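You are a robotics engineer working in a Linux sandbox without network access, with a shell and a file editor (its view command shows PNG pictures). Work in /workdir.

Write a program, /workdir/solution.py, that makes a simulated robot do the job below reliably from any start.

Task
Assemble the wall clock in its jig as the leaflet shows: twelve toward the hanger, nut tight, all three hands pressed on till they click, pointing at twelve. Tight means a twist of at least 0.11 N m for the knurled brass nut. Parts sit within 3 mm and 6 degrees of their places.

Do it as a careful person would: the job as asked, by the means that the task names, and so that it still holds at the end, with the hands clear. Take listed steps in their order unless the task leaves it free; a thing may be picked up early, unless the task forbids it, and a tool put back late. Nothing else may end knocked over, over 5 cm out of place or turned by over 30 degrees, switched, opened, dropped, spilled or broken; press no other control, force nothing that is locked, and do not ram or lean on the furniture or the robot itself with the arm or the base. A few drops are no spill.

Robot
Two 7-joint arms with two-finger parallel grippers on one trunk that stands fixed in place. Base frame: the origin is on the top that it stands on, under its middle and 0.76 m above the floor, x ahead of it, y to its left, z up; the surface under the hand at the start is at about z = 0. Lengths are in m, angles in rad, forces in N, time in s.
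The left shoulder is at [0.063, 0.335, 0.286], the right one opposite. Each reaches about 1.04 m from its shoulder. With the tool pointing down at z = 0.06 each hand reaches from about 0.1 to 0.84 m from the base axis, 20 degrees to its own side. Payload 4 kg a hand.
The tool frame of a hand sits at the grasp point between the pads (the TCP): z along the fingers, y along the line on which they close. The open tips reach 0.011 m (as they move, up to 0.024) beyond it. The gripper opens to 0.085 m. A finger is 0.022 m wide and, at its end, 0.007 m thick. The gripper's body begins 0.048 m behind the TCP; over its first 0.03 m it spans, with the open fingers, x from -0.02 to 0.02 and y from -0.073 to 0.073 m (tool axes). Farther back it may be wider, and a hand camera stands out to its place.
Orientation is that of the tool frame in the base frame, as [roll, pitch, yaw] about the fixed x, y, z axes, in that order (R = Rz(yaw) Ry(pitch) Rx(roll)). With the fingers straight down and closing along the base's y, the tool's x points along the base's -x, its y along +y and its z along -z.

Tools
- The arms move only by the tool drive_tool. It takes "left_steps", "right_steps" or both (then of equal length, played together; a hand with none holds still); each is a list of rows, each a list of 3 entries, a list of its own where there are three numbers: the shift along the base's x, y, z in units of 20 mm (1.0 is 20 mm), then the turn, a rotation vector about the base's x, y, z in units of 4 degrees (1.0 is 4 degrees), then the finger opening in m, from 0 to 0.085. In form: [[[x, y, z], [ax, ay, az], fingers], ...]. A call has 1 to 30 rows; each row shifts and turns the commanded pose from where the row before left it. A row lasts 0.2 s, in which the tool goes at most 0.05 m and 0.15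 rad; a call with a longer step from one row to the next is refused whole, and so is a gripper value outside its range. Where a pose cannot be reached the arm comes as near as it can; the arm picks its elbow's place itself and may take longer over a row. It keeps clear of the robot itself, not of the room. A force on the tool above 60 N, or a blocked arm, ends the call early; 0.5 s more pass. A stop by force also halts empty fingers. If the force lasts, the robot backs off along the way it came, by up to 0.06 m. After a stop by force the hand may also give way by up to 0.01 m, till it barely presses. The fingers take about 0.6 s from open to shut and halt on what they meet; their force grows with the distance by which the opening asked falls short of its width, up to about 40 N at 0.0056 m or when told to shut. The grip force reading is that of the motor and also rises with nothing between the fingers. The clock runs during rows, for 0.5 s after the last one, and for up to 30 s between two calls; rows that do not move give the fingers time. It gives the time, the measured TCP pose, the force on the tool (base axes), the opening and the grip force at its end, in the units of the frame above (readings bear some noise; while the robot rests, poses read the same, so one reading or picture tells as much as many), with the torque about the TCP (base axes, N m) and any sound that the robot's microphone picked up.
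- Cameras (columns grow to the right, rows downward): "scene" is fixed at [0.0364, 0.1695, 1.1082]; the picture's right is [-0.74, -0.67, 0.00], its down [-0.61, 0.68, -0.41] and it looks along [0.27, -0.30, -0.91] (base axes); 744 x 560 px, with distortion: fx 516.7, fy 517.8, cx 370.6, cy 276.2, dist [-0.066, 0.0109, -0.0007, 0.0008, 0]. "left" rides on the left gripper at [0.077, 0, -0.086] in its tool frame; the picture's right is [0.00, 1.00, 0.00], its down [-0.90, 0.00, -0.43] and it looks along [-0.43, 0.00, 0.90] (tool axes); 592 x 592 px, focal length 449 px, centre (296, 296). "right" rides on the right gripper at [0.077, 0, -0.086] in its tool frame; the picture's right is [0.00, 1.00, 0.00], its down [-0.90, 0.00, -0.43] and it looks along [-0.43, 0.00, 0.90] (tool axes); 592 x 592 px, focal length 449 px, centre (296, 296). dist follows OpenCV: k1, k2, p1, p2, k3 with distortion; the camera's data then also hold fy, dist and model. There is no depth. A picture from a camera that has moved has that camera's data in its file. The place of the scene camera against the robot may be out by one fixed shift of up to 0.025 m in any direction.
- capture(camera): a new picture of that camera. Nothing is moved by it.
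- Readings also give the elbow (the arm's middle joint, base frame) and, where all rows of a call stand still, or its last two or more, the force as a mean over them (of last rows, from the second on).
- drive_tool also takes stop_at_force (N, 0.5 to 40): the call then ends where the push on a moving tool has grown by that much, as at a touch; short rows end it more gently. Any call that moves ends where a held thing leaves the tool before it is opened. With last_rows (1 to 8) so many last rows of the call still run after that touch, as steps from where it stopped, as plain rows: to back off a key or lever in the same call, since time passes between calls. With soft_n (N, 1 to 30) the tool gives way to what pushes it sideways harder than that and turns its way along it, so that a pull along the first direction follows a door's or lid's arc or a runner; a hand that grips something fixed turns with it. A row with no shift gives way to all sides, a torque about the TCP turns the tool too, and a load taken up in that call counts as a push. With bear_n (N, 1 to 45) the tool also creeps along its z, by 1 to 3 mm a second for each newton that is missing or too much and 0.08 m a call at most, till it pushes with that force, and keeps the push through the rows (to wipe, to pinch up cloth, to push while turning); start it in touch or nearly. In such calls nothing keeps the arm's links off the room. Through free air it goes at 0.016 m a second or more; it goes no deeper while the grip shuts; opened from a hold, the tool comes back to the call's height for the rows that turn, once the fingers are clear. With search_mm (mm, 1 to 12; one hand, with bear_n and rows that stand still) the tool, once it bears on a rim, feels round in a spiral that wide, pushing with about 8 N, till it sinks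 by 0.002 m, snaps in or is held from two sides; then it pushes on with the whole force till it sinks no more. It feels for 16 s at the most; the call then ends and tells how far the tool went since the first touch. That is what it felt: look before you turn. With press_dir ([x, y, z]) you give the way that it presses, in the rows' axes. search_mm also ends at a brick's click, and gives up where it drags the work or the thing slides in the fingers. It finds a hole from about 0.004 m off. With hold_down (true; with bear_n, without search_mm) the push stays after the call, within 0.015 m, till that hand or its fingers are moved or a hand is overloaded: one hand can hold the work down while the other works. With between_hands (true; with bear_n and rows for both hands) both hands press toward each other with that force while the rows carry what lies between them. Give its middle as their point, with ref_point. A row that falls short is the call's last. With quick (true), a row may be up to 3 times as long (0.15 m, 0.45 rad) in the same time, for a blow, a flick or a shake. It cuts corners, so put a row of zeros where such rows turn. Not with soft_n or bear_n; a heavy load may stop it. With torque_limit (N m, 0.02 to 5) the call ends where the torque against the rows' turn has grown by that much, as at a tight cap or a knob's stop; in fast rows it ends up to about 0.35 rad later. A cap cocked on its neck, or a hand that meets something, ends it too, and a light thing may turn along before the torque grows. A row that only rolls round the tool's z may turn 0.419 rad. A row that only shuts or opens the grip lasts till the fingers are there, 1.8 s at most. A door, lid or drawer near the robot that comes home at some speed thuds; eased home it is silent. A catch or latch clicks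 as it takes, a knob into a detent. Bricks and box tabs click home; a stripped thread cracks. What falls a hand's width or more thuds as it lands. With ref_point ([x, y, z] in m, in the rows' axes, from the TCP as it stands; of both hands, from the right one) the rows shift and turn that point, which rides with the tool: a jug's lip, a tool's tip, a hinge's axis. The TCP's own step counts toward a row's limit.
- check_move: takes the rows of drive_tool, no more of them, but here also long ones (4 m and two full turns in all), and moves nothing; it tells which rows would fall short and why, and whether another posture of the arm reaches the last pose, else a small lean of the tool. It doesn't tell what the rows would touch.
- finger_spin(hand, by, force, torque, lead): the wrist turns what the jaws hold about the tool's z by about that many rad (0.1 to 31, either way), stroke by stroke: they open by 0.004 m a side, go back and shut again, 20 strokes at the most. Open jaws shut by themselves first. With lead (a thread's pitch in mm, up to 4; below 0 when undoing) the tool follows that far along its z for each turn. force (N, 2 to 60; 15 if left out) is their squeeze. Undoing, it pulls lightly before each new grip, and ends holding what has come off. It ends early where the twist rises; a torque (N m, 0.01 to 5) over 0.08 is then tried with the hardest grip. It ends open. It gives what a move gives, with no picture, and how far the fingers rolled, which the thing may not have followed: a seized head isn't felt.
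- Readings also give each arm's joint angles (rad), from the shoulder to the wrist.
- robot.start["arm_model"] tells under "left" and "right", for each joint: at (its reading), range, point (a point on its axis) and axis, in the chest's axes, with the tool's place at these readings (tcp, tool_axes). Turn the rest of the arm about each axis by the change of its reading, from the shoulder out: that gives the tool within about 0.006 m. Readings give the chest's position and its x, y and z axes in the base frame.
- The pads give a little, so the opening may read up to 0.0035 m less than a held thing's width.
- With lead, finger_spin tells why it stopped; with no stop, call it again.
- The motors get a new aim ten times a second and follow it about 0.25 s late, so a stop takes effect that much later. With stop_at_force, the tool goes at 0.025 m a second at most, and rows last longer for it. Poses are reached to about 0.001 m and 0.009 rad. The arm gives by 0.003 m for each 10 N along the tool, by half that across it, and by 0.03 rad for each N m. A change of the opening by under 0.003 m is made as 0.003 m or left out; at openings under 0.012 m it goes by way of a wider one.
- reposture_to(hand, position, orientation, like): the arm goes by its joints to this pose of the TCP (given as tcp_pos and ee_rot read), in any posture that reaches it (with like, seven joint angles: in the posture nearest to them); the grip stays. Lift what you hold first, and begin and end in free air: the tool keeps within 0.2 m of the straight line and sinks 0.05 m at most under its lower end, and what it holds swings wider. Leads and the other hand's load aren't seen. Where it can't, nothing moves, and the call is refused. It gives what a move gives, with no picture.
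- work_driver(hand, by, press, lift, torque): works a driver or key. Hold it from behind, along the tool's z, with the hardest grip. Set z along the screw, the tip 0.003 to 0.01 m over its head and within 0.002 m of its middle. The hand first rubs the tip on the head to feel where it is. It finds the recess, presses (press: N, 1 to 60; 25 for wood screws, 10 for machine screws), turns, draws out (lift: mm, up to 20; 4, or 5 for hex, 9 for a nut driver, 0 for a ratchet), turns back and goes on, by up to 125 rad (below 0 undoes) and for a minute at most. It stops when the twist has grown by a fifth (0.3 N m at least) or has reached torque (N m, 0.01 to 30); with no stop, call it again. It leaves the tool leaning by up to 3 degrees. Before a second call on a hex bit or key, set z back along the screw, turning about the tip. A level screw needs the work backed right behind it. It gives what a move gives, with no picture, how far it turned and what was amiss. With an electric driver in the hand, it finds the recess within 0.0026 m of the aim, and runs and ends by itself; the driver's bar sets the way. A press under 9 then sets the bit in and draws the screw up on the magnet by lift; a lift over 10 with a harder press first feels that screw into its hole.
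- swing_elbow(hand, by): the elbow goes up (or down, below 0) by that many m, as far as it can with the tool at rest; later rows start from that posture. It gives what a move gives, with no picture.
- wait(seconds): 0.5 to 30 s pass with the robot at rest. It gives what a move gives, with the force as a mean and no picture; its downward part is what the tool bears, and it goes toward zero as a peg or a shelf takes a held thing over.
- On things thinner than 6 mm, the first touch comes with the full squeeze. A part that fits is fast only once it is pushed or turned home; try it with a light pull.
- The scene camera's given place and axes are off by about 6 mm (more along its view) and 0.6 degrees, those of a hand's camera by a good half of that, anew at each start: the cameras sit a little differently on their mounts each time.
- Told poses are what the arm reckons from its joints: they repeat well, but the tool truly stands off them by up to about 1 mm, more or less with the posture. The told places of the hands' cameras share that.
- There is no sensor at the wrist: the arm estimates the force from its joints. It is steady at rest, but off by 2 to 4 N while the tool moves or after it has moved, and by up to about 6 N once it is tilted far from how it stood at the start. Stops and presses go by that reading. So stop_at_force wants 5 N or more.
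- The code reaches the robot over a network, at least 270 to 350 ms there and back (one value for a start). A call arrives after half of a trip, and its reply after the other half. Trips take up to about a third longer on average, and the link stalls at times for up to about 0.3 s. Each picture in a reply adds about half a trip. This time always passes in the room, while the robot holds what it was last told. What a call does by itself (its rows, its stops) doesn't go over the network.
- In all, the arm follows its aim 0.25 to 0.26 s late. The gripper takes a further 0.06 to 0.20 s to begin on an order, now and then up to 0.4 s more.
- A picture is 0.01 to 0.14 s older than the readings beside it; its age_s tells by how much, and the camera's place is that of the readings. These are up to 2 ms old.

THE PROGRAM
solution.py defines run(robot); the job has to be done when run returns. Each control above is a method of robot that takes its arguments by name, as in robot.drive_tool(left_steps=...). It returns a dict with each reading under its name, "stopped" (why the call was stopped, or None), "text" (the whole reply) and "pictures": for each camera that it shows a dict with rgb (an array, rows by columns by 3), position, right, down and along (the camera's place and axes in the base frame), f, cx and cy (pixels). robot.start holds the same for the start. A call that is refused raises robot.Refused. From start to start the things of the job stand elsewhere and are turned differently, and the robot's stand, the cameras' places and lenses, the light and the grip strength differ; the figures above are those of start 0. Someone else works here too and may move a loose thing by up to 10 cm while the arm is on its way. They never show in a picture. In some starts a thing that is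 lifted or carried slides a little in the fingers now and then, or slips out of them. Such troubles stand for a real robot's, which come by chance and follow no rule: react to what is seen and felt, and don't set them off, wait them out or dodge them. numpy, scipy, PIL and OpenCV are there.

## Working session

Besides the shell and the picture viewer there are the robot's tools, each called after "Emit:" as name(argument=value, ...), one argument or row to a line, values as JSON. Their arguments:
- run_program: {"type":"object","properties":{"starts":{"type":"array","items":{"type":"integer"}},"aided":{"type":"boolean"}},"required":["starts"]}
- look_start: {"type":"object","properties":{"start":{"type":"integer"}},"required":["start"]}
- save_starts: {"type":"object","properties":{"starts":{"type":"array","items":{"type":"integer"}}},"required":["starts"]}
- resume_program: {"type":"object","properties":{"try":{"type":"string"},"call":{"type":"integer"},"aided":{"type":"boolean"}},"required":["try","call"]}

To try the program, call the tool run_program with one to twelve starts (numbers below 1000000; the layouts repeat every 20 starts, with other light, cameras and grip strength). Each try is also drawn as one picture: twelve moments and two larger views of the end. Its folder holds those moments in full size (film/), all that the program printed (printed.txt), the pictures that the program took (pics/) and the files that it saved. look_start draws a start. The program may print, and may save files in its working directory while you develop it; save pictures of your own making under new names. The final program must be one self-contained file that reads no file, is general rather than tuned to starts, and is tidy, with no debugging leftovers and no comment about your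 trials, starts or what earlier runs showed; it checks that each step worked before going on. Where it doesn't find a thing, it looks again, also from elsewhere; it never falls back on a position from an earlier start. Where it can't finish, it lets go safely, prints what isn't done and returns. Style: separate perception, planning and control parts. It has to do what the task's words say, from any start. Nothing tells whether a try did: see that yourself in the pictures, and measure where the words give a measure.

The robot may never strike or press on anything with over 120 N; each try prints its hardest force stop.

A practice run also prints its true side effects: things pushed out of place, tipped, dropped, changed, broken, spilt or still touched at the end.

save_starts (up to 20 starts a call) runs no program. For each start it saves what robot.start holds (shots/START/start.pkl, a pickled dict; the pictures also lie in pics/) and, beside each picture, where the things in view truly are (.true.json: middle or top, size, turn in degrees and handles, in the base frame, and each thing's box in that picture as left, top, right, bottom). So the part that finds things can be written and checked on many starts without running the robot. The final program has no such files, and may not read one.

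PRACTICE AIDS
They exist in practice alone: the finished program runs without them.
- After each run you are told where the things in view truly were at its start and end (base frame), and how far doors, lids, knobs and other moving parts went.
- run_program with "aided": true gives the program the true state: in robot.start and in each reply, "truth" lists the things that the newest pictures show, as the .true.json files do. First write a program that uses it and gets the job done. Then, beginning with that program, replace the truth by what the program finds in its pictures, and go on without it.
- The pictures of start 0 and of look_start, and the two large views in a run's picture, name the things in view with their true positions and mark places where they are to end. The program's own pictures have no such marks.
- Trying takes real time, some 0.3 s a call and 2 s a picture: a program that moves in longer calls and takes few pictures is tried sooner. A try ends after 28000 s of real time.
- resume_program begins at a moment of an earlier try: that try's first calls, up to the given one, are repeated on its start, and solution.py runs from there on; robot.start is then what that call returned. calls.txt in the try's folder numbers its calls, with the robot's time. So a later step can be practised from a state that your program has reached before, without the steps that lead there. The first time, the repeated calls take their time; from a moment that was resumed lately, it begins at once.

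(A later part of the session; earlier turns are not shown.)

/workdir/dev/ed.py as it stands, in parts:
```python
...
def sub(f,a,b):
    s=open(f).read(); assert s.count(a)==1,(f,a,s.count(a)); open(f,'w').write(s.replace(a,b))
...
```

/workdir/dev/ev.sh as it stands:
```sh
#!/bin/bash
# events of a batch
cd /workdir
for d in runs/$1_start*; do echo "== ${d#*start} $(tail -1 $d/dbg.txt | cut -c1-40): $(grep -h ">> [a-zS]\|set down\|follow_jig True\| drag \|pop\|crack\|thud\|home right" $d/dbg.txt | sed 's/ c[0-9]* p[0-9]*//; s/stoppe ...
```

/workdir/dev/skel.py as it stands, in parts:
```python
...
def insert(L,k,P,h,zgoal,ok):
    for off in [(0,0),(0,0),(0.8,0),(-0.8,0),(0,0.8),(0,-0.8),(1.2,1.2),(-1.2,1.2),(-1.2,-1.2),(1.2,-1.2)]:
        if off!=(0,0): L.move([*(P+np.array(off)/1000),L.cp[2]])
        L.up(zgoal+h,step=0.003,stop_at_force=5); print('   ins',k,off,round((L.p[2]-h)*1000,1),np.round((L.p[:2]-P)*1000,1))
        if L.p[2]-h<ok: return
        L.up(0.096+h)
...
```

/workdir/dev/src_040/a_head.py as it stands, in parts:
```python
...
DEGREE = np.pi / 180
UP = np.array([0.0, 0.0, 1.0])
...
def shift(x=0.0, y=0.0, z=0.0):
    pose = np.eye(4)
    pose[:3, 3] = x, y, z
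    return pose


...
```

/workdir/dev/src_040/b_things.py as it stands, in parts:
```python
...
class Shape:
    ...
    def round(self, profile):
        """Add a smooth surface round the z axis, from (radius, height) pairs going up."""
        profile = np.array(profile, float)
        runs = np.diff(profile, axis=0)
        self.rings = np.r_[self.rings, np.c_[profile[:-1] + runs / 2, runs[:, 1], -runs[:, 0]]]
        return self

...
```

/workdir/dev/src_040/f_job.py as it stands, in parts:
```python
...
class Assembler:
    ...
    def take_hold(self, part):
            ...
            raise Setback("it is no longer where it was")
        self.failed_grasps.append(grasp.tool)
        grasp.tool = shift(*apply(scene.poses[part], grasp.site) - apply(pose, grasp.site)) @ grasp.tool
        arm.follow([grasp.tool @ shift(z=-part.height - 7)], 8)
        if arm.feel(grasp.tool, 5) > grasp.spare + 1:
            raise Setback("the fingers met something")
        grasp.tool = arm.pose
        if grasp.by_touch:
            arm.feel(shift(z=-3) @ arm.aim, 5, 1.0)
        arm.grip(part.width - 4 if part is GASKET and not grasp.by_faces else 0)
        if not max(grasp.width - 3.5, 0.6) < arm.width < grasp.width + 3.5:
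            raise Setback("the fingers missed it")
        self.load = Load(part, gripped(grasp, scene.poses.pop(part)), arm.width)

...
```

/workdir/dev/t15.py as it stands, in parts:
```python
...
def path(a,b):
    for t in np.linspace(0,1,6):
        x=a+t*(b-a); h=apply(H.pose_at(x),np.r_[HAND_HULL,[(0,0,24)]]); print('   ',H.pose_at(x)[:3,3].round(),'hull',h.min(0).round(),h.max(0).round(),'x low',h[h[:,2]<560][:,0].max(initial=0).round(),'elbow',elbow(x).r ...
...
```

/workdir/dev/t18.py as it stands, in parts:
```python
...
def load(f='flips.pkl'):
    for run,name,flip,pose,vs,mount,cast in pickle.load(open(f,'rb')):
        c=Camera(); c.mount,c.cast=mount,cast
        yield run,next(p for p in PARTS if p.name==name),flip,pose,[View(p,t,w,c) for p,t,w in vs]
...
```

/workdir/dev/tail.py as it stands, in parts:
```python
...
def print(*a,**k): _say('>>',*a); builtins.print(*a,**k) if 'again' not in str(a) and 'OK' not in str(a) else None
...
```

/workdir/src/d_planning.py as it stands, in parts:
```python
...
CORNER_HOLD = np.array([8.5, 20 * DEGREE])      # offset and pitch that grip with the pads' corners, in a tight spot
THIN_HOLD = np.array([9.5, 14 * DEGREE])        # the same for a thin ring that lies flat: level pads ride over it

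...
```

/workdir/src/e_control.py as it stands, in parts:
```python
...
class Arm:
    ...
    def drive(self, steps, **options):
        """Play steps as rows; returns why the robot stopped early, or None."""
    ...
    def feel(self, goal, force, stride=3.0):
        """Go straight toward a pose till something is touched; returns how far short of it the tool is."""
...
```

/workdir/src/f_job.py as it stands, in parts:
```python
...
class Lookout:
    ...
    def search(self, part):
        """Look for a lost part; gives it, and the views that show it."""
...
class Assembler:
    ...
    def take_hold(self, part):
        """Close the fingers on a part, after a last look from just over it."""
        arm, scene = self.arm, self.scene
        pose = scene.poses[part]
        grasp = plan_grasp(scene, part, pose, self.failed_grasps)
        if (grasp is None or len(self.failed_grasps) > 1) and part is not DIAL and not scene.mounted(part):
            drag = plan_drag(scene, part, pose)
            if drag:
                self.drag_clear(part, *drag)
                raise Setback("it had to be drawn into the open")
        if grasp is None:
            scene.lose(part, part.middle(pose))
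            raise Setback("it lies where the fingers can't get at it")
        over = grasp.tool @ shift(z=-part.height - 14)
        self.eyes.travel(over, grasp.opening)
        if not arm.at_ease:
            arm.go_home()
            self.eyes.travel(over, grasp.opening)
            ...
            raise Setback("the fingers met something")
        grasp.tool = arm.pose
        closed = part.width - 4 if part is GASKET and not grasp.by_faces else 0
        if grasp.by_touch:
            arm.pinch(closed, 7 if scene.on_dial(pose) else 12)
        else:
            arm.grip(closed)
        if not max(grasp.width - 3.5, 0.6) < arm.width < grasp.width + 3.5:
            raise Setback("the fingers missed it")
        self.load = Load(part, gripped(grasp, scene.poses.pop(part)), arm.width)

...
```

```bash
cd /workdir; python - <<'E'
import glob,re,collections
R=[]
for f in sorted(glob.glob('runs/042_start*/dbg.txt')+glob.glob('runs/041_start*/dbg.txt')):
    for l in open(f):
        m=re.search(r'RES pitch (\S+) beyond (\S+) close (\S+) open (\S+) height (\S+) (GOT|FAIL) b(\S+) (\S+) z0 (\S+) f0 (\S+) w (\S+) z1 (\S+) f1 (\S+) grip (\S+)',l)
        if m: R.append(dict(zip('pitch beyond close open height res b sign z0 f0 w z1 f1 grip'.split(),m.groups()),start=f[14:17],run=f[5:8]))
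R=[r for r in R if int(r['pitch'])>=6 and r['height']!='up' and int(r['pitch'])<=15]
for r in R: r['mode']='GOT' if r['res']=='GOT' else 'lost' if float(r['w'])>20 else 'ride' if float(r['z1'])>float(r['z0'])+1.5 else 'stuck'; r['good']=r['b'] in('0','119')
def tab(*ks,R=R):
    c=collections.defaultdict(collections.Counter)
    for r in R: c[tuple(r[x] for x in ks)][r['mode']]+=1
    print(ks)
    for k,v in sorted(c.items()): print('  ',k,[v[m] for m in ('GOT','lost','ride','stuck')])
tab('close','height'); tab('good','height')
for r in R:
    if r['mode']=='lost' and r['height'][0]=='d': print(*r.values())
E
python - <<'E'
import pickle,numpy as np
st,L=pickle.load(open('/workdir/runs/042_start811/log.pkl','rb'))
n=0
for i,(f,kw,r) in enumerate(L):
    if i>60 and f=='drive_tool' and r['stopped'] and 'left the tool' in r['stopped'] and L[i-1][2]['left_width']>0.0205:
        for j in range(i-3,i+1):
            k,q=L[j][1],L[j][2]; print(j,np.round(np.sum([x[0] for x in k['left_steps']],0)*20,1),k['left_steps'][-1][2],q['left_tcp_pos'],q['left_width'],q['left_force'],(q['stopped'] or '')[:30])
        print(); n+=1
        if n>4: break
E
```

```text
('close', 'height')
   ('0', 'b12') [14, 0, 4, 1]
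   ('0', 'b6') [10, 0, 6, 0]
   ('0', 'bear') [3, 1, 1, 0]
   ('0', 'd1') [15, 1, 9, 1]
   ('0', 'd3') [9, 3, 6, 1]
   ('0', 'd6') [10, 8, 3, 1]
   ('0', 'press') [4, 0, 3, 0]
   ('19', 'b12') [20, 3, 2, 1]
   ('19', 'b6') [15, 3, 9, 0]
   ('19', 'bear') [8, 0, 2, 0]
   ('19', 'd1') [6, 7, 10, 1]
   ('19', 'd3') [16, 8, 3, 0]
   ('19', 'd6') [11, 5, 0, 1]
   ('19', 'press') [1, 3, 1, 0]
   ('25-22-19', 'bear') [5, 2, 3, 0]
   ('25-22-19', 'press') [4, 1, 2, 1]
('good', 'height')
   (False, 'b12') [10, 3, 5, 1]
   (False, 'b6') [7, 2, 8, 0]
   (False, 'bear') [2, 1, 5, 0]
   (False, 'd1') [8, 4, 14, 2]
   (False, 'd3') [8, 9, 6, 1]
   (False, 'd6') [7, 8, 2, 2]
   (False, 'press') [4, 0, 4, 0]
   (True, 'b12') [24, 0, 1, 1]
   (True, 'b6') [18, 1, 7, 0]
   (True, 'bear') [14, 2, 1, 0]
   (True, 'd1') [13, 4, 5, 0]
   (True, 'd3') [17, 2, 3, 0]
   (True, 'd6') [14, 5, 1, 0]
   (True, 'press') [5, 4, 2, 1]
6 1.5 0 28 d3 FAIL 80 -1 -0.1 8.0 22.5 -0.0 8.7 26 811 042 lost False
6 3.0 19 36 d1 FAIL 0 1 0.1 4.0 21.9 1.1 6.6 18 811 042 lost True
10 3.0 19 28 d6 FAIL 80 1 0.0 15.1 21.9 0.3 15.5 18 811 042 lost False
15 1.5 19 36 d1 FAIL 119 1 -0.0 3.2 22.5 1.1 5.9 17 811 042 lost True
10 3.0 0 28 d6 FAIL 119 1 0.0 14.6 22.5 0.2 13.2 27 811 042 lost True
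10 1.5 19 28 d6 FAIL 40 1 0.0 15.4 21.9 0.2 15.5 18 811 042 lost False
10 3.0 19 36 d1 FAIL 0 -1 -0.1 8.1 21.6 1.3 11.5 18 811 042 lost True
15 0.0 0 36 d6 FAIL 0 1 0.2 14.9 21.9 0.9 15.5 27 811 042 lost True
6 3.0 0 28 d6 FAIL 119 -1 -0.2 13.8 21.9 0.1 14.5 26 811 042 lost True
6 0.0 19 36 d3 FAIL 80 -1 -0.1 8.0 22.5 0.8 9.3 18 811 042 lost False
6 1.5 19 36 d1 FAIL 80 1 0.6 4.1 22.5 1.6 5.9 18 812 042 lost False
10 1.5 19 36 d1 FAIL 80 1 0.5 4.3 22.1 1.7 6.0 16 812 042 lost False
10 0.0 0 36 d3 FAIL 80 1 0.6 8.6 22.1 1.5 10.7 28 812 042 lost False
10 0.0 0 36 d1 FAIL 40 1 0.4 3.6 22.5 1.4 6.2 29 812 042 lost False
15 1.5 0 36 d3 FAIL 80 1 0.3 9.2 22.1 1.4 11.3 29 812 042 lost False
10 1.5 19 36 d1 FAIL 119 1 0.6 4.4 22.5 1.5 6.1 18 812 042 lost True
6 1.5 0 36 d6 FAIL 80 -1 0.3 14.9 22.5 1.6 15.2 28 812 042 lost False
15 1.5 19 36 d6 FAIL 80 -1 -0.0 10.3 21.6 1.1 12.8 17 813 042 lost False
6 1.5 19 28 d3 FAIL 80 1 0.4 6.2 22.4 0.4 5.1 18 813 042 lost False
10 0.0 19 36 d6 FAIL 0 1 0.3 13.5 22.7 1.0 15.2 17 813 042 lost True
6 0.0 19 28 d1 FAIL 80 -1 0.3 2.7 22.0 0.7 2.5 17 815 042 lost False
6 0.0 0 36 d6 FAIL 80 1 0.2 13.0 22.0 1.3 17.4 43 815 042 lost False
10 0.0 0 36 d6 FAIL 40 -1 0.4 13.4 22.3 1.4 15.0 45 815 042 lost False
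15 0.0 19 28 d3 FAIL 0 -1 0.2 7.0 22.0 0.6 6.1 17 815 042 lost True
6 1.5 19 28 d3 FAIL 80 1 0.3 7.3 22.3 0.7 6.0 17 815 042 lost False
6 0.0 0 28 d6 FAIL 0 1 0.3 12.8 22.3 0.6 13.7 45 815 042 lost True
6 3.0 19 28 d3 FAIL 80 1 0.2 6.6 22.3 0.6 6.4 17 815 042 lost False
15 3.0 19 36 d6 FAIL 80 1 0.1 13.7 21.2 1.8 18.3 17 815 042 lost False
6 1.5 19 28 d3 FAIL 40 1 0.3 8.0 22.8 0.6 8.0 18 819 042 lost False
10 3.0 19 28 d3 FAIL 40 -1 0.1 8.6 21.6 0.6 10.1 18 819 042 lost False
10 3.0 0 28 d6 FAIL 80 1 0.3 14.4 22.4 0.5 14.8 35 819 042 lost False
6 0.0 19 36 d3 FAIL 0 -1 0.1 8.0 22.0 1.3 10.9 18 819 042 lost True
88 [ 0.  0. -7.] 0.028 [0.3194, 0.0496, 0.0642] 0.0276 [0.2, 0.5, 1.5] stopped in row 7 (left hand): 
89 [ 0.  0. -3.] 0.028 [0.3195, 0.0496, 0.0641] 0.0276 [-0.9, 1.9, 8.0] 
90 [0. 0. 0.] 0.0 [0.3191, 0.0489, 0.0643] 0.0225 [-0.3, 0.7, 8.7] 
91 [0.  0.  9.1] 0.0 [0.3191, 0.0497, 0.0671] 0.0021 [0.4, -0.3, 1.1] stopped in row 3 (left hand): 

151 [  0.   0. -12.] 0.028 [0.3114, 0.031, 0.0677] 0.0276 [0.8, -0.5, 0.6] 
152 [ 0.  0. -7.] 0.028 [0.3119, 0.0302, 0.0648] 0.0279 [1.2, 1.8, 2.0] stopped in row 6 (left hand): 
153 [ 0.  0. -1.] 0.028 [0.312, 0.0301, 0.0648] 0.0279 [1.1, 1.9, 3.8] 
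154 [0. 0. 0.] 0.0 [0.3115, 0.0302, 0.0667] 0.0 [1.1, -0.1, 2.4] stopped in row 2 (left hand): 

162 [ 0.  0. -1.] 0.036 [0.3118, 0.0357, 0.0636] 0.036 [0.1, 0.7, 4.0] 
163 [0. 0. 0.] 0.019 [0.3123, 0.0361, 0.0646] 0.0219 [0.5, 0.3, 6.6] 
164 [0. 0. 8.] 0.019 [0.3118, 0.0362, 0.0706] 0.0219 [1.9, 0.2, 0.4] 
165 [0. 0. 0.] 0.0 [0.3117, 0.0362, 0.0702] 0.0 [2.0, -0.1, 0.4] stopped in row 2 (left hand): 

191 [  4.1  13.3 -17.4] 0.036 [0.318, 0.0505, 0.0798] 0.036 [1.1, 0.1, 1.8] 
192 [  0.   0. -12.] 0.036 [0.3185, 0.0506, 0.0678] 0.036 [1.4, 0.2, 1.8] 
193 [ 0.  0. -7.] 0.036 [0.3189, 0.0499, 0.0642] 0.036 [1.5, 1.5, 0.9] stopped in row 7 (left hand): 
194 [0. 0. 0.] 0.019 [0.3189, 0.049, 0.0669] 0.0192 [0.0, 1.2, 1.8] stopped in row 2 (left hand): 

221 [  0.   0. -12.] 0.036 [0.3262, 0.0512, 0.0671] 0.0363 [2.3, 0.2, 0.5] 
222 [ 0.  0. -7.] 0.036 [0.3262, 0.0513, 0.063] 0.0363 [0.9, 0.3, 1.4] stopped in row 7 (left hand): 
223 [ 0.  0. -3.] 0.036 [0.3263, 0.0511, 0.0629] 0.0369 [0.1, 1.5, 7.7] 
224 [0. 0. 0.] 0.0 [0.3256, 0.0509, 0.0658] 0.0 [1.7, 0.9, 2.5] stopped in row 2 (left hand): 
```

```bash
cd /workdir; cp dev/src_040/e_control.py dev/src_040/f_job.py src/; python - <<'E'
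import sys; sys.path.insert(0,'dev')
from ed import *
sub(P,"THIN_HOLD = np.array([9.5, 14 * DEGREE]) ","THIN_HOLD = np.array([9.5, 13 * DEGREE]) ")
sub(J,"""            arm.feel(shift(z=-3) @ arm.aim, 5, 1.0)
""","""            arm.feel(shift(z=-3) @ arm.aim, 5, 1.0)
            arm.drive([np.r_[-UP, 0, 0, 0]])
""")
E
diff -r dev/src_040 src; cat > dev/x_share.py <<'E'
_SEED=7; _SHARE={'gasket':0.3,'dial':0.0,'washer':1.0,'nut':0.2,'hour hand':0.15,'minute hand':0.15,'second hand':0.15}
E
dev/mk.sh dev/x_drop.py dev/x_share.py
```

```text
diff -r dev/src_040/d_planning.py src/d_planning.py
7c7,8
< CORNER_PITCH = 20 * DEGREE                      # level pads ride over a thin ring that lies flat; their corners don't
---
> CORNER_HOLD = np.array([8.5, 20 * DEGREE])      # offset and pitch that grip with the pads' corners, in a tight spot
> THIN_HOLD = np.array([9.5, 13 * DEGREE])        # the same for a thin ring that lies flat: level pads ride over it
262c263
<     first = heading(pose) if part.kind == "hand" else 0.0
---
>     first, thin = heading(pose) if part.kind == "hand" else 0.0, part.height < 4
279c280
<             holds += [(-8.5, -CORNER_PITCH), (8.5, CORNER_PITCH)]
---
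>             holds += [side * (THIN_HOLD if thin else CORNER_HOLD) for side in (-1, 1)]
285c286
<             if pitch and part.height < 4:
---
>             if pitch and thin:
310,311c311,313
<         differences = [step_between(other, grasp.tool) * (1, 1, 1, 15, 15, 15) for other in failed]
<         grasp.cost += sum(3 for difference in differences if np.linalg.norm(difference) < 3)
---
>         for other in failed:
>             difference = np.linalg.norm(step_between(other, grasp.tool) * (1, 1, 0, 15, 15, 15))
>             grasp.cost += 3 * (difference < 3) + (abs(other[:3, 1] @ grasp.tool[:3, 1]) > np.cos(5 * DEGREE))
diff -r dev/src_040/f_job.py src/f_job.py
392a393
>             arm.drive([np.r_[-UP, 0, 0, 0]])
2019 solution.py
```

Emit:
run_program(
  starts=[811,830,831,832,833,834,835,836,837,838],
  aided=true,
)

```text
start 811: the program ran to its end; ended at 833 s after 360 calls; force stops 0; side effects: ck works was pushed out of place; picture: runs/043_start811/film.png
truly, at the start (base frame, m): rubber gasket middle [0.357, -0.005, 0.054], turned -90.0 degrees; berry clock dial middle [0.305, 0.33, 0.057], turned -55.0 degrees; steel washer middle [0.357, -0.07, 0.053], turned -90.0 degrees; knurled brass nut middle [0.357, -0.132, 0.054], turned -90.0 degrees; hour hand middle [0.261, -0.005, 0.057], turned -90.0 degrees; minute hand middle [0.271, -0.069, 0.057], turned -90.0 degrees; second hand middle [0.272, -0.132, 0.058], turned -90.0 degrees; leaflet middle [0.63, -0.115, 0.373], turned -90.0 degrees; drying box door middle [0.501, -0.076, 0.127], turned to 0.0 degrees (shut 0.0, open 110.0); drying box knob middle [0.494, -0.254, 0.08], turned to -35.0 degrees (shut -35.0, open 35.0); drying box plug middle [0.42,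 -0.448, 0.16], turned -180.0 degrees; clock movement middle [0.318, 0.13, 0.066], turned -90.0 degrees; clock work board middle [0.305, 0.13, 0.03], turned -90.0 degrees; drying box cord middle [0.472, -0.39, 0.031]
truly, at the end (base frame, m): berry clock dial middle [0.301, 0.205, 0.067], turned -80.0 degrees; steel washer middle [0.301, 0.206, 0.066], turned -79.0 degrees; knurled brass nut middle [0.3, 0.126, 0.05], turned -1.0 degrees; hour hand middle [0.261, -0.005, 0.057], turned -90.0 degrees; minute hand middle [0.271, -0.069, 0.057], turned -90.0 degrees; second hand middle [0.272, -0.132, 0.058], turned -90.0 degrees; clock movement middle [0.314, 0.207, 0.066], turned -80.0 degrees; clock work board middle [0.305, 0.13, 0.03], turned -90.0 degrees; drying box door middle [0.501, -0.076, 0.127], turned to 0.0 degrees (shut 0.0, open 110.0); leaflet middle [0.63, -0.115, 0.373], turned -90.0 degrees
truly, parts that move: drying box door turns from 0 (shut) to 110 (open) degrees: 0 at the start, 0 to 0 on the way, 0 at the end; drying box knob turns from -35 (shut) to 35 (open) degrees: -35 at the start, -35 to -35 on the way, -35 at the end; press screw turns from 0 (shut) to 1620 (open) degrees: 0 at the start, 0 to 0 on the way, 0 at the end; press ram slides from 0 (shut) to 36 (open) mm: 0 at the start, 0 to 0 on the way, 0 at the end; press plate slides from 0 (shut) to 14 (open) mm: -0 at the start, -0 to -0 on the way, -0 at the end; kitchen scale tare button slides from 0 (shut) to 2 (open) mm: -0 at the start, -0 to -0 on the way, -0 at the end
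Stopped: the nut was not found
Not fitted: nut, hour hand, minute hand, second hand

start 830: the program ran to its end; ended at 1121 s after 440 calls; force stops 0; side effects: none; picture: runs/043_start830/film.png
truly, at the start (base frame, m): rubber gasket middle [0.357, -0.055, 0.054], turned -90.0 degrees; berry clock dial middle [0.305, 0.28, 0.057], turned -55.0 degrees; steel washer middle [0.357, -0.12, 0.053], turned -90.0 degrees; knurled brass nut middle [0.357, -0.182, 0.054], turned -90.0 degrees; hour hand middle [0.261, -0.055, 0.057], turned -90.0 degrees; minute hand middle [0.271, -0.119, 0.057], turned -90.0 degrees; second hand middle [0.272, -0.182, 0.058], turned -90.0 degrees; leaflet middle [0.63, -0.165, 0.373], turned -90.0 degrees; drying box plug middle [0.42, -0.498, 0.16], turned -180.0 degrees; drying box door middle [0.501, -0.126, 0.127], turned to 0.0 degrees (shut 0.0, open 110.0); drying box knob middle [0.494, -0.304, 0.08], turned to -35.0 degrees (shut -35.0, open 35.0); clock movement middle [0.318, 0.08, 0.066], turned -90.0 degrees; press screw middle [0.72, 0.27, 0.203], turned to 0.0 degrees (shut 0.0, open 1620.0); clock work board middle [0.305, 0.08, 0.03], turned -90.0 degrees; drying box cord middle [0.472, -0.44, 0.031]; press ram middle [0.72, 0.25, 0.101], slid to 0.0 (shut 0.0, open 0.036)
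truly, at the end (base frame, m): berry clock dial middle [0.305, 0.08, 0.067], turned -91.0 degrees; steel washer middle [0.305, 0.081, 0.066], turned 58.0 degrees; knurled brass nut middle [0.305, 0.08, 0.071], turned -106.0 degrees; hour hand middle [0.323, 0.08, 0.079], turned -90.0 degrees; minute hand middle [0.333, 0.081, 0.085], turned -90.0 degrees; second hand middle [0.334, 0.08, 0.092], turned -90.0 degrees; clock work board middle [0.305, 0.08, 0.03], turned -90.0 degrees; leaflet middle [0.63, -0.165, 0.373], turned -90.0 degrees; drying box door middle [0.501, -0.126, 0.127], turned to 0.0 degrees (shut 0.0, open 110.0)
truly, parts that move: drying box door turns from 0 (shut) to 110 (open) degrees: 0 at the start, 0 to 0 on the way, 0 at the end; drying box knob turns from -35 (shut) to 35 (open) degrees: -35 at the start, -35 to -35 on the way, -35 at the end; press screw turns from 0 (shut) to 1620 (open) degrees: 0 at the start, 0 to 0 on the way, 0 at the end; press ram slides from 0 (shut) to 36 (open) mm: 0 at the start, 0 to 0 on the way, 0 at the end; press plate slides from 0 (shut) to 14 (open) mm: -0 at the start, -0 to -0 on the way, -0 at the end
The clock is assembled.

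start 831: the program ran to its end; ended at 724 s after 332 calls; force stops 0; side effects: ck works was pushed out of place; picture: runs/043_start831/film.png
truly, at the start (base frame, m): rubber gasket middle [0.357, -0.005, 0.054], turned -90.0 degrees; berry clock dial middle [0.305, 0.33, 0.057], turned -55.0 degrees; steel washer middle [0.357, -0.07, 0.053], turned -90.0 degrees; knurled brass nut middle [0.357, -0.132, 0.054], turned -90.0 degrees; hour hand middle [0.26, -0.005, 0.057], turned -90.0 degrees; minute hand middle [0.271, -0.069, 0.057], turned -90.0 degrees; second hand middle [0.271, -0.132, 0.058], turned -90.0 degrees; drying box knob middle [0.494, -0.254, 0.08], turned to -35.0 degrees (shut -35.0, open 35.0); leaflet middle [0.63, -0.115, 0.373], turned -90.0 degrees; drying box door middle [0.501, -0.076, 0.127], turned to 0.0 degrees (shut 0.0, open 110.0); drying box plug middle [0.42, -0.448, 0.16], turned 180.0 degrees; drying box cord middle [0.471, -0.39, 0.031]; clock movement middle [0.318, 0.13, 0.066], turned -90.0 degrees; clock work board middle [0.305, 0.13, 0.03], turned -90.0 degrees
truly, at the end (base frame, m): berry clock dial middle [0.314, 0.22, 0.067], turned -94.0 degrees; steel washer middle [0.314, 0.22, 0.066], turned 166.0 degrees; knurled brass nut middle [0.306, 0.127, 0.044], turned -89.0 degrees; hour hand middle [0.261, -0.005, 0.057], turned -90.0 degrees; minute hand middle [0.271, -0.069, 0.057], turned -90.0 degrees; second hand middle [0.271, -0.132, 0.058], turned -90.0 degrees; clock work board middle [0.305, 0.13, 0.03], turned -90.0 degrees; drying box door middle [0.501, -0.076, 0.127], turned to 0.0 degrees (shut 0.0, open 110.0); leaflet middle [0.63, -0.115, 0.373], turned -90.0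 degrees
truly, parts that move: drying box knob turns from -35 (shut) to 35 (open) degrees: -35 at the start, -35 to -35 on the way, -35 at the end; drying box door turns from 0 (shut) to 110 (open) degrees: 0 at the start, 0 to 0 on the way, 0 at the end; press screw turns from 0 (shut) to 1620 (open) degrees: 0 at the start, 0 to 0 on the way, 0 at the end; kitchen scale tare button slides from 0 (shut) to 2 (open) mm: -0 at the start, -0 to -0 on the way, -0 at the end; press plate slides from 0 (shut) to 14 (open) mm: -0 at the start, -0 to -0 on the way, -0 at the end; press ram slides from 0 (shut) to 36 (open) mm: 0 at the start, 0 to 0 on the way, 0 at the end
Stopped: the nut was not found
Not fitted: nut, hour hand, minute hand, second hand

start 832: the program ran to its end; ended at 1142 s after 414 calls; force stops 0; side effects: none; picture: runs/043_start832/film.png
truly, at the start (base frame, m): rubber gasket middle [0.307, -0.055, 0.054], turned -90.0 degrees; berry clock dial middle [0.255, 0.28, 0.057], turned -55.0 degrees; steel washer middle [0.307, -0.12, 0.053], turned -90.0 degrees; knurled brass nut middle [0.307, -0.182, 0.054], turned -90.0 degrees; hour hand middle [0.211, -0.055, 0.057], turned -90.0 degrees; minute hand middle [0.221, -0.119, 0.057], turned -90.0 degrees; second hand middle [0.222, -0.182, 0.058], turned -90.0 degrees; leaflet middle [0.591, -0.167, 0.373], turned -89.0 degrees; drying box knob middle [0.444, -0.304, 0.08], turned to -35.0 degrees (shut -35.0, open 35.0); drying box plug middle [0.37, -0.498, 0.16], turned -180.0 degrees; drying box door middle [0.451, -0.126, 0.127], turned to 0.0 degrees (shut 0.0, open 110.0); drying box cord middle [0.422, -0.44, 0.031]; press screw middle [0.67, 0.27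, 0.203], turned to 0.0 degrees (shut 0.0, open 1620.0); clock movement middle [0.268, 0.08, 0.066], turned -90.0 degrees; press ram middle [0.67, 0.25, 0.101], slid to 0.0 (shut 0.0, open 0.036); clock work board middle [0.255, 0.08, 0.03], turned -90.0 degrees
truly, at the end (base frame, m): berry clock dial middle [0.256, 0.08, 0.067], turned -90.0 degrees; steel washer middle [0.256, 0.08, 0.066], turned 142.0 degrees; knurled brass nut middle [0.255, 0.081, 0.071], turned -116.0 degrees; hour hand middle [0.273, 0.08, 0.079], turned -91.0 degrees; minute hand middle [0.283, 0.081, 0.085], turned -90.0 degrees; second hand middle [0.284, 0.08, 0.092], turned -90.0 degrees; clock work board middle [0.255, 0.08, 0.03], turned -90.0 degrees; leaflet middle [0.591, -0.167, 0.373], turned -89.0 degrees; drying box door middle [0.451, -0.126, 0.127], turned to 0.0 degrees (shut 0.0, open 110.0)
truly, parts that move: drying box knob turns from -35 (shut) to 35 (open) degrees: -35 at the start, -35 to -35 on the way, -35 at the end; drying box door turns from 0 (shut) to 110 (open) degrees: 0 at the start, 0 to 0 on the way, 0 at the end; press screw turns from 0 (shut) to 1620 (open) degrees: 0 at the start, 0 to 0 on the way, 0 at the end; press ram slides from 0 (shut) to 36 (open) mm: 0 at the start, 0 to 0 on the way, 0 at the end; press plate slides from 0 (shut) to 14 (open) mm: -0 at the start, -0 to -0 on the way, -0 at the end
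The clock is assembled.

start 833: the program ran to its end; ended at 1645 s after 434 calls; force stops 0; side effects: none; picture: runs/043_start833/film.png
truly, at the start (base frame, m): rubber gasket middle [0.357, -0.105, 0.054], turned -90.0 degrees; berry clock dial middle [0.305, 0.23, 0.057], turned -55.0 degrees; steel washer middle [0.357, -0.17, 0.053], turned -90.0 degrees; knurled brass nut middle [0.357, -0.232, 0.054], turned -90.0 degrees; hour hand middle [0.26, -0.105, 0.057], turned -90.0 degrees; minute hand middle [0.271, -0.169, 0.057], turned -90.0 degrees; second hand middle [0.271, -0.232, 0.058], turned -90.0 degrees; drying box plug middle [0.42, -0.548, 0.16], turned 180.0 degrees; drying box knob middle [0.494, -0.354, 0.08], turned to -35.0 degrees (shut -35.0, open 35.0); leaflet middle [0.63, -0.215, 0.373], turned -90.0 degrees; drying box cord middle [0.471, -0.49, 0.031]; drying box door middle [0.501, -0.176, 0.127], turned to 0.0 degrees (shut 0.0, open 110.0); press screw middle [0.72, 0.219, 0.203], turned to 0.0 degrees (shut 0.0, open 1620.0); clock movement middle [0.318, 0.03, 0.066], turned -90.0 degrees; clock work board middle [0.305, 0.03, 0.03], turned -90.0 degrees; press ram middle [0.72, 0.2, 0.101], slid to 0.0 (shut 0.0, open 0.036)
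truly, at the end (base frame, m): berry clock dial middle [0.305, 0.03, 0.067], turned -88.0 degrees; steel washer middle [0.305, 0.03, 0.066], turned -93.0 degrees; knurled brass nut middle [0.305, 0.03, 0.071], turned -110.0 degrees; hour hand middle [0.303, -0.052, 0.043], turned 143.0 degrees; minute hand middle [0.271, -0.169, 0.057], turned -90.0 degrees; second hand middle [0.272, -0.232, 0.058], turned -90.0 degrees; drying box door middle [0.501, -0.176, 0.127], turned to 0.0 degrees (shut 0.0, open 110.0); clock movement middle [0.318, 0.03, 0.066], turned -89.0 degrees; clock work board middle [0.305, 0.03, 0.03], turned -90.0 degrees; leaflet middle [0.63, -0.215, 0.373], turned -90.0 degrees; drying box knob middle [0.494, -0.354, 0.08], turned to -35.0 degrees (shut -35.0, open 35.0); drying box plug middle [0.42, -0.548, 0.16], turned 180.0 degrees; drying box cord middle [0.471, -0.49, 0.031]
truly, parts that move: drying box knob turns from -35 (shut) to 35 (open) degrees: -35 at the start, -35 to -35 on the way, -35 at the end; drying box door turns from 0 (shut) to 110 (open) degrees: 0 at the start, 0 to 0 on the way, 0 at the end; press screw turns from 0 (shut) to 1620 (open) degrees: 0 at the start, 0 to 0 on the way, 0 at the end; press ram slides from 0 (shut) to 36 (open) mm: 0 at the start, 0 to 0 on the way, 0 at the end; press plate slides from 0 (shut) to 14 (open) mm: -0 at the start, -0 to -0 on the way, -0 at the end; kitchen scale tare button slides from 0 (shut) to 2 (open) mm: -0 at the start, -0 to -0 on the way, -0 at the end
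Traceback (most recent call last):
  File "solution.py", line 2016, in run
    try: _run(_Spy(robot))
         ~~~~^^^^^^^^^^^^^
  File "solution.py", line 1937, in run
    assembler.assemble()
    ~~~~~~~~~~~~~~~~~~^^
  File "solution.py", line 1593, in assemble
    self.fit_part(part)
    ~~~~~~~~~~~~~^^^^^^
  File "solution.py", line 1606, in fit_part
    self.eyes.find(part)
    ~~~~~~~~~~~~~~^^^^^^
  File "solution.py", line 1527, in find
    found, self.views = self.search(part)
                        ~~~~~~~~~~~^^^^^^
  File "solution.py", line 1497, in search
    for candidate in self.candidates(part, self.scene.last_seen[part], BORNE_OUT):
                     ~~~~~~~~~~~~~~~^^^^^^^^^^^^^^^^^^^^^^^^^^^^^^^^^^^^^^^^^^^^^
  File "solution.py", line 1488, in candidates
    view = self.look_at((*spot[:2], BOARD_TOP + 10), 330 if part is DIAL else 260, bearing)
  File "solution.py", line 1333, in look_at
    self.travel(drawn_within_reach(shift(z=max(rise, 0)) @ goal), FULL_OPENING)
    ~~~~~~~~~~~^^^^^^^^^^^^^^^^^^^^^^^^^^^^^^^^^^^^^^^^^^^^^^^^^^^^^^^^^^^^^^^^
  File "solution.py", line 1327, in travel
    self.arm.follow(route, 36)
    ~~~~~~~~~~~~~~~^^^^^^^^^^^
  File "solution.py", line 1168, in follow
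    stopped = self.drive(steps)
  File "solution.py", line 1149, in drive
    self.reply = self.robot.drive_tool(**{self.side + "_steps": rows}, **options)
                 ~~~~~~~~~~~~~~~~~~~~~^^^^^^^^^^^^^^^^^^^^^^^^^^^^^^^^^^^^^^^^^^^
  File "solution.py", line 1962, in f
    if _CTX['clock']>_LIMIT[0] or time.process_time()>_LIMIT[1]: raise RuntimeError('out of time')
                                                                 ^^^^^^^^^^^^^^^^^^^^^^^^^^^^^^^^^
RuntimeError: out of time

start 834: the program ran to its end; ended at 863 s after 323 calls; force stops 0; side effects: none; picture: runs/043_start834/film.png
truly, at the start (base frame, m): rubber gasket middle [0.307, -0.005, 0.054], turned -90.0 degrees; berry clock dial middle [0.255, 0.33, 0.057], turned -55.0 degrees; steel washer middle [0.307, -0.07, 0.053], turned -90.0 degrees; knurled brass nut middle [0.307, -0.132, 0.054], turned -90.0 degrees; hour hand middle [0.21, -0.005, 0.057], turned -90.0 degrees; minute hand middle [0.221, -0.069, 0.057], turned -90.0 degrees; second hand middle [0.221, -0.132, 0.058], turned -90.0 degrees; drying box door middle [0.451, -0.076, 0.127], turned to 0.0 degrees (shut 0.0, open 110.0); leaflet middle [0.573, -0.113, 0.373], turned -90.0 degrees; clock movement middle [0.268, 0.13, 0.066], turned -90.0 degrees; press screw middle [0.67, 0.319, 0.203], turned to 0.0 degrees (shut 0.0, open 1620.0); clock work board middle [0.255, 0.13, 0.03], turned -90.0 degrees; drying box knob middle [0.444, -0.254, 0.08], turned to -35.0 degrees (shut -35.0, open 35.0); drying box plug middle [0.37, -0.448, 0.16], turned 180.0 degrees; press ram middle [0.67, 0.3, 0.101], slid to 0.0 (shut 0.0, open 0.036); press plate middle [0.67, 0.3, 0.069], slid to -0.0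 (shut 0.0, open 0.014)
truly, at the end (base frame, m): berry clock dial middle [0.255, 0.131, 0.067], turned -91.0 degrees; steel washer middle [0.255, 0.131, 0.066], turned -93.0 degrees; knurled brass nut middle [0.255, 0.131, 0.071], turned -116.0 degrees; hour hand middle [0.272, 0.13, 0.079], turned -92.0 degrees; minute hand middle [0.283, 0.13, 0.085], turned -91.0 degrees; second hand middle [0.283, 0.13, 0.092], turned -90.0 degrees; clock work board middle [0.255, 0.13, 0.03], turned -90.0 degrees; drying box door middle [0.451, -0.076, 0.127], turned to 0.0 degrees (shut 0.0, open 110.0); leaflet middle [0.573, -0.113, 0.373], turned -90.0 degrees
truly, parts that move: drying box door turns from 0 (shut) to 110 (open) degrees: 0 at the start, 0 to 0 on the way, 0 at the end; press screw turns from 0 (shut) to 1620 (open) degrees: 0 at the start, 0 to 0 on the way, 0 at the end; drying box knob turns from -35 (shut) to 35 (open) degrees: -35 at the start, -35 to -35 on the way, -35 at the end; press ram slides from 0 (shut) to 36 (open) mm: 0 at the start, 0 to 0 on the way, 0 at the end; press plate slides from 0 (shut) to 14 (open) mm: -0 at the start, -0 to -0 on the way, -0 at the end
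The clock is assembled.

start 835: the program ran to its end; ended at 830 s after 309 calls; force stops 0; side effects: none; picture: runs/043_start835/film.png
truly, at the start (base frame, m): rubber gasket middle [0.357, -0.005, 0.054], turned -90.0 degrees; berry clock dial middle [0.305, 0.33, 0.057], turned -55.0 degrees; steel washer middle [0.357, -0.07, 0.053], turned -90.0 degrees; knurled brass nut middle [0.357, -0.132, 0.054], turned -90.0 degrees; hour hand middle [0.26, -0.005, 0.057], turned -90.0 degrees; minute hand middle [0.271, -0.069, 0.057], turned -90.0 degrees; second hand middle [0.271, -0.132, 0.058], turned -90.0 degrees; leaflet middle [0.63, -0.115, 0.373], turned -90.0 degrees; clock movement middle [0.318, 0.13, 0.066], turned -90.0 degrees; drying box plug middle [0.42, -0.448, 0.16], turned 180.0 degrees; drying box door middle [0.501, -0.076, 0.127], turned to 0.0 degrees (shut 0.0, open 110.0); drying box knob middle [0.494, -0.254, 0.08], turned to -35.0 degrees (shut -35.0, open 35.0); clock work board middle [0.305, 0.13, 0.03], turned -90.0 degrees; press screw middle [0.72, 0.319, 0.203], turned to 0.0 degrees (shut 0.0, open 1620.0); drying box cord middle [0.471, -0.39, 0.031]; press ram middle [0.72, 0.3, 0.101], slid to 0.0 (shut 0.0, open 0.036)
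truly, at the end (base frame, m): berry clock dial middle [0.305, 0.131, 0.067], turned -91.0 degrees; steel washer middle [0.305, 0.131, 0.066], turned -93.0 degrees; knurled brass nut middle [0.305, 0.13, 0.071], turned -113.0 degrees; hour hand middle [0.323, 0.13, 0.079], turned -91.0 degrees; minute hand middle [0.333, 0.13, 0.085], turned -91.0 degrees; second hand middle [0.334, 0.13, 0.092], turned -90.0 degrees; clock work board middle [0.305, 0.13, 0.03], turned -90.0 degrees; drying box door middle [0.501, -0.076, 0.127], turned to 0.0 degrees (shut 0.0, open 110.0); leaflet middle [0.63, -0.115, 0.373], turned -90.0 degrees
truly, parts that move: drying box door turns from 0 (shut) to 110 (open) degrees: 0 at the start, 0 to 0 on the way, 0 at the end; drying box knob turns from -35 (shut) to 35 (open) degrees: -35 at the start, -35 to -35 on the way, -35 at the end; press screw turns from 0 (shut) to 1620 (open) degrees: 0 at the start, 0 to 0 on the way, 0 at the end; press ram slides from 0 (shut) to 36 (open) mm: 0 at the start, 0 to 0 on the way, 0 at the end; press plate slides from 0 (shut) to 14 (open) mm: -0 at the start, -0 to -0 on the way, -0 at the end
The clock is assembled.

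start 836: the program ran to its end; ended at 1180 s after 444 calls; force stops 0; side effects: none; picture: runs/043_start836/film.png
truly, at the start (base frame, m): rubber gasket middle [0.307, -0.005, 0.054], turned -90.0 degrees; berry clock dial middle [0.255, 0.33, 0.057], turned -55.0 degrees; steel washer middle [0.307, -0.07, 0.053], turned -90.0 degrees; knurled brass nut middle [0.307, -0.132, 0.054], turned -90.0 degrees; hour hand middle [0.21, -0.005, 0.057], turned -90.0 degrees; minute hand middle [0.221, -0.069, 0.057], turned -90.0 degrees; second hand middle [0.221, -0.132, 0.058], turned -90.0 degrees; leaflet middle [0.58, -0.115, 0.373], turned -90.0 degrees; drying box door middle [0.451, -0.076, 0.127], turned to 0.0 degrees (shut 0.0, open 110.0); drying box knob middle [0.444, -0.254, 0.08], turned to -35.0 degrees (shut -35.0, open 35.0); press screw middle [0.67, 0.319, 0.203], turned to 0.0 degrees (shut 0.0, open 1620.0); drying box plug middle [0.37, -0.448, 0.16], turned 180.0 degrees; clock movement middle [0.268, 0.13, 0.066], turned -90.0 degrees; press ram middle [0.67, 0.3, 0.101], slid to 0.0 (shut 0.0, open 0.036); clock work board middle [0.255, 0.13, 0.03], turned -90.0 degrees; drying box cord middle [0.421, -0.39, 0.031]
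truly, at the end (base frame, m): berry clock dial middle [0.255, 0.13, 0.067], turned -88.0 degrees; steel washer middle [0.255, 0.13, 0.066], turned -66.0 degrees; knurled brass nut middle [0.255, 0.13, 0.071], turned -109.0 degrees; hour hand middle [0.273, 0.13, 0.079], turned -91.0 degrees; minute hand middle [0.283, 0.13, 0.085], turned -89.0 degrees; second hand middle [0.284, 0.13, 0.092], turned -90.0 degrees; clock work board middle [0.255, 0.13, 0.03], turned -90.0 degrees; leaflet middle [0.58, -0.115, 0.373], turned -90.0 degrees; drying box door middle [0.451, -0.076, 0.127], turned to 0.0 degrees (shut 0.0, open 110.0)
truly, parts that move: drying box door turns from 0 (shut) to 110 (open) degrees: 0 at the start, 0 to 0 on the way, 0 at the end; drying box knob turns from -35 (shut) to 35 (open) degrees: -35 at the start, -35 to -35 on the way, -35 at the end; press screw turns from 0 (shut) to 1620 (open) degrees: 0 at the start, 0 to 0 on the way, 0 at the end; press ram slides from 0 (shut) to 36 (open) mm: 0 at the start, 0 to 0 on the way, 0 at the end; press plate slides from 0 (shut) to 14 (open) mm: -0 at the start, -0 to -0 on the way, -0 at the end; kitchen scale tare button slides from 0 (shut) to 2 (open) mm: -0 at the start, -0 to -0 on the way, -0 at the end
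The clock is assembled.

start 837: the program ran to its end; ended at 919 s after 348 calls; force stops 0; side effects: none; picture: runs/043_start837/film.png
truly, at the start (base frame, m): rubber gasket middle [0.307, -0.005, 0.054], turned -90.0 degrees; berry clock dial middle [0.255, 0.33, 0.057], turned -55.0 degrees; steel washer middle [0.307, -0.07, 0.053], turned -90.0 degrees; knurled brass nut middle [0.307, -0.132, 0.054], turned -90.0 degrees; hour hand middle [0.211, -0.005, 0.057], turned -90.0 degrees; minute hand middle [0.221, -0.069, 0.057], turned -90.0 degrees; second hand middle [0.222, -0.132, 0.058], turned -90.0 degrees; leaflet middle [0.58, -0.115, 0.373], turned -90.0 degrees; drying box door middle [0.451, -0.076, 0.127], turned to 0.0 degrees (shut 0.0, open 110.0); press screw middle [0.67, 0.32, 0.203], turned to 0.0 degrees (shut 0.0, open 1620.0); drying box knob middle [0.444, -0.254, 0.08], turned to -35.0 degrees (shut -35.0, open 35.0); clock movement middle [0.268, 0.13, 0.066], turned -90.0 degrees; clock work board middle [0.255, 0.13, 0.03], turned -90.0 degrees; press ram middle [0.67, 0.3, 0.101], slid to 0.0 (shut 0.0, open 0.036); drying box plug middle [0.37, -0.448, 0.16], turned -180.0 degrees; press plate middle [0.67, 0.3, 0.069], slid to -0.0 (shut 0.0, open 0.014)
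truly, at the end (base frame, m): berry clock dial middle [0.256, 0.13, 0.067], turned -88.0 degrees; steel washer middle [0.256, 0.13, 0.066], turned -62.0 degrees; knurled brass nut middle [0.256, 0.13, 0.071], turned -106.0 degrees; hour hand middle [0.273, 0.13, 0.079], turned -92.0 degrees; minute hand middle [0.284, 0.131, 0.085], turned -89.0 degrees; second hand middle [0.284, 0.131, 0.092], turned -89.0 degrees; clock work board middle [0.255, 0.13, 0.03], turned -90.0 degrees; leaflet middle [0.58, -0.115, 0.373], turned -90.0 degrees; drying box door middle [0.451, -0.076, 0.127], turned to 0.0 degrees (shut 0.0, open 110.0)
truly, parts that move: drying box door turns from 0 (shut) to 110 (open) degrees: 0 at the start, 0 to 0 on the way, 0 at the end; press screw turns from 0 (shut) to 1620 (open) degrees: 0 at the start, 0 to 0 on the way, 0 at the end; drying box knob turns from -35 (shut) to 35 (open) degrees: -35 at the start, -35 to -35 on the way, -35 at the end; press ram slides from 0 (shut) to 36 (open) mm: 0 at the start, 0 to 0 on the way, 0 at the end; press plate slides from 0 (shut) to 14 (open) mm: -0 at the start, -0 to -0 on the way, -0 at the end; kitchen scale tare button slides from 0 (shut) to 2 (open) mm: -0 at the start, -0 to -0 on the way, -0 at the end
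The clock is assembled.

start 838: the program ran to its end; ended at 919 s after 361 calls; force stops 0; side effects: none; picture: runs/043_start838/film.png
truly, at the start (base frame, m): rubber gasket middle [0.307, -0.005, 0.054], turned -90.0 degrees; berry clock dial middle [0.255, 0.33, 0.057], turned -55.0 degrees; steel washer middle [0.307, -0.07, 0.053], turned -90.0 degrees; knurled brass nut middle [0.307, -0.132, 0.054], turned -90.0 degrees; hour hand middle [0.21, -0.005, 0.057], turned -90.0 degrees; minute hand middle [0.221, -0.069, 0.057], turned -90.0 degrees; second hand middle [0.221, -0.132, 0.058], turned -90.0 degrees; leaflet middle [0.58, -0.115, 0.373], turned -90.0 degrees; drying box door middle [0.451, -0.076, 0.127], turned to 0.0 degrees (shut 0.0, open 110.0); drying box knob middle [0.444, -0.254, 0.08], turned to -35.0 degrees (shut -35.0, open 35.0); drying box plug middle [0.37, -0.448, 0.16], turned 180.0 degrees; drying box cord middle [0.421, -0.39, 0.031]; clock movement middle [0.268, 0.13, 0.066], turned -90.0 degrees; clock work board middle [0.255, 0.13, 0.03], turned -90.0 degrees; press screw middle [0.67, 0.319, 0.203], turned to 0.0 degrees (shut 0.0, open 1620.0); press ram middle [0.67, 0.3, 0.101], slid to 0.0 (shut 0.0, open 0.036)
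truly, at the end (base frame, m): berry clock dial middle [0.255, 0.13, 0.067], turned -90.0 degrees; steel washer middle [0.255, 0.13, 0.066], turned -62.0 degrees; knurled brass nut middle [0.255, 0.13, 0.071], turned -108.0 degrees; hour hand middle [0.273, 0.13, 0.079], turned -90.0 degrees; minute hand middle [0.283, 0.13, 0.085], turned -90.0 degrees; second hand middle [0.284, 0.13, 0.092], turned -89.0 degrees; clock work board middle [0.255, 0.13, 0.03], turned -90.0 degrees; leaflet middle [0.58, -0.115, 0.373], turned -90.0 degrees; drying box door middle [0.451, -0.076, 0.127], turned to 0.0 degrees (shut 0.0, open 110.0)
truly, parts that move: drying box door turns from 0 (shut) to 110 (open) degrees: 0 at the start, 0 to 0 on the way, 0 at the end; drying box knob turns from -35 (shut) to 35 (open) degrees: -35 at the start, -35 to -35 on the way, -35 at the end; press screw turns from 0 (shut) to 1620 (open) degrees: 0 at the start, 0 to 0 on the way, 0 at the end; press ram slides from 0 (shut) to 36 (open) mm: 0 at the start, 0 to 0 on the way, 0 at the end; press plate slides from 0 (shut) to 14 (open) mm: -0 at the start, -0 to -0 on the way, -0 at the end; kitchen scale tare button slides from 0 (shut) to 2 (open) mm: -0 at the start, -0 to -0 on the way, -0 at the end
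The clock is assembled.
```

```bash
cd /workdir; dev/ev.sh 043 | sed 's/>> //g; s/the fingers missed it/MISS/g; s/it had to be drawn into the open/DRAG/g; s/\[[0-9]*\]  drag ([^;]*;//g' | cut -c1-700; grep -h DROP runs/043*/dbg.txt | cut -c1-120
```

```text
== 811 [832 c360 p120] end cpu 203: [168] washer: it left the fingers;[341]  set down [339.4 258.9  41.8] t[13. -5.] h0.9 [ 0.  0. -0.];[348] nut: the arm fell short;[349]  set down [344.4 258.9  41.7] t[13. -4.] h1.1 [ 0.  0. -0.];[406] nut: the arm fell short;[407]  set down [345.1 259.6  41.5] t[  2. -12.] h-90.8 [ 0.  0. -0.];[466] nut: the arm fell short;[824] Stopped: the nut was not found;
== 830 [1121 c440 p122] end cpu 196: [78] gasket: it left the fingers;[211] washer: it left the fingers;[248] washer: it is no longer where it was;[297] washer: the held thing left the tool;[340] washer: it is no longer where it was;[385] washer: MISS;[415] washer: DRAG;[860] hour hand: it left the fingers;
== 831 [723 c332 p104] end cpu 162: [154] washer: it is no longer where it was;[205] washer: it left the fingers;[252] washer: MISS;[411]  set down [338.  259.1  41.7] t[13. -5.] h0.8 [ 0.  0. -0.];[417] nut: the arm fell short;[475] nut: the arm fell short;[714] Stopped: the nut was not found;
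== 832 [1141 c414 p112] end cpu 183: [179] washer: it left the fingers;[227] washer: MISS;[283] washer: MISS;[348] washer: DRAG;[475] nut: the fingers met something;[952] minute hand: it left the fingers;
== 833 [1644 c434 p145] end cpu 709: [79] gasket: it left the fingers;[208] washer: it left the fingers;[301] nut: it left the fingers;[695] hour hand: it left the fingers;[1075] hour hand: the arm fell short;[1428] hour hand: the arm fell short;
== 834 [862 c323 p81] end cpu 87: [165] washer: it left the fingers;
== 835 [830 c309 p82] end cpu 94: [172] washer: it left the fingers;[265] nut: it left the fingers;
== 836 [1179 c444 p118] end cpu 192: [169] washer: it left the fingers;[209] washer: it is no longer where it was;[256] washer: MISS;[287] washer: MISS;[324] washer: DRAG;[369] washer: MISS;[397] washer: MISS;[431] washer: DRAG;[475] washer: MISS;[1051] second hand: it left the fingers;
== 837 [918 c348 p92] end cpu 115: [170] washer: it left the fingers;[211] washer: it is no longer where it was;[309] nut: it left the fingers;
== 838 [919 c361 p95] end cpu 116: [84] gasket: it left the fingers;[225] washer: it left the fingers;[318] nut: it left the fingers;
[168 c89 p28] DROP washer 3/22 from [325.2 -51.3  48.9]  TRUE [323. -59.] z40 h2 t0
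[78 c46 p16] DROP gasket 9/16 from [311.6  33.8  96.4]  TRUE [315.  10.] z40 h1 t0
[211 c109 p36] DROP washer 14/22 from [313.9  24.   84.4]  TRUE [318.  -2.] z40 h23 t180
[860 c324 p91] DROP hour hand 11/17 from [297.9  46.3  97.7]  TRUE [296.5  40.3] z61 h-1 t6
[205 c103 p34] DROP washer 12/22 from [318.3  51.   84.3]  TRUE [322.  28.] z40 h-2 t0
[179 c89 p29] DROP washer 17/22 from [259.8  55.9 101.6]  TRUE [260.  44.] z65 h0 t0
[952 c341 p92] DROP minute hand 17/22 from [251.3  56.   98.3]  TRUE [248.   47.5] z61 h-1 t4
[79 c46 p16] DROP gasket 10/16 from [312.1  -5.2  99.8]  TRUE [313. -25.] z40 h4 t0
[208 c109 p36] DROP washer 6/22 from [ 326.7 -116.6   49.4]  TRUE [ 326. -138.] z40 h-2 t0
[301 c155 p50] DROP nut 4/27 from [ 326.1 -200.2   46.7]  TRUE [ 325. -213.] z40 h0 t0
[695 c253 p70] DROP hour hand 9/17 from [294.8 -26.3  80.2]  TRUE [292.5 -66. ] z40 h53 t180
[165 c87 p28] DROP washer 3/22 from [274.5 -50.1  53.6]  TRUE [274. -57.] z40 h0 t0
[172 c88 p28] DROP washer 6/22 from [326.2 -16.8  49. ]  TRUE [326. -36.] z40 h1 t0
[265 c133 p42] DROP nut 4/27 from [325.5 -99.8  46.4]  TRUE [ 326. -113.] z40 h0 t0
[169 c86 p28] DROP washer 10/22 from [272.   29.3  83.5]  TRUE [274.   4.] z40 h0 t0
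[1051 c401 p106] DROP second hand 10/27 from [231.6 -34.3  64.4]  TRUE [233.5 -50. ] z40 h0 t0
[170 c86 p28] DROP washer 8/22 from [275.2   8.5  70.1]  TRUE [274.  -1.] z40 h-2 t0
[309 c148 p48] DROP nut 10/27 from [275.4 -28.3  46.5]  TRUE [275. -51.] z40 h0 t0
[84 c48 p16] DROP gasket 6/16 from [268.7  49.1  60.4]  TRUE [271.  40.] z40 h0 t0
[225 c119 p38] DROP washer 5/22 from [275.8 -27.4  49.5]  TRUE [275. -45.] z40 h0 t0
[318 c165 p52] DROP nut 5/27 from [275.3 -88.8  46.8]  TRUE [ 274. -109.] z40 h0 t0
```

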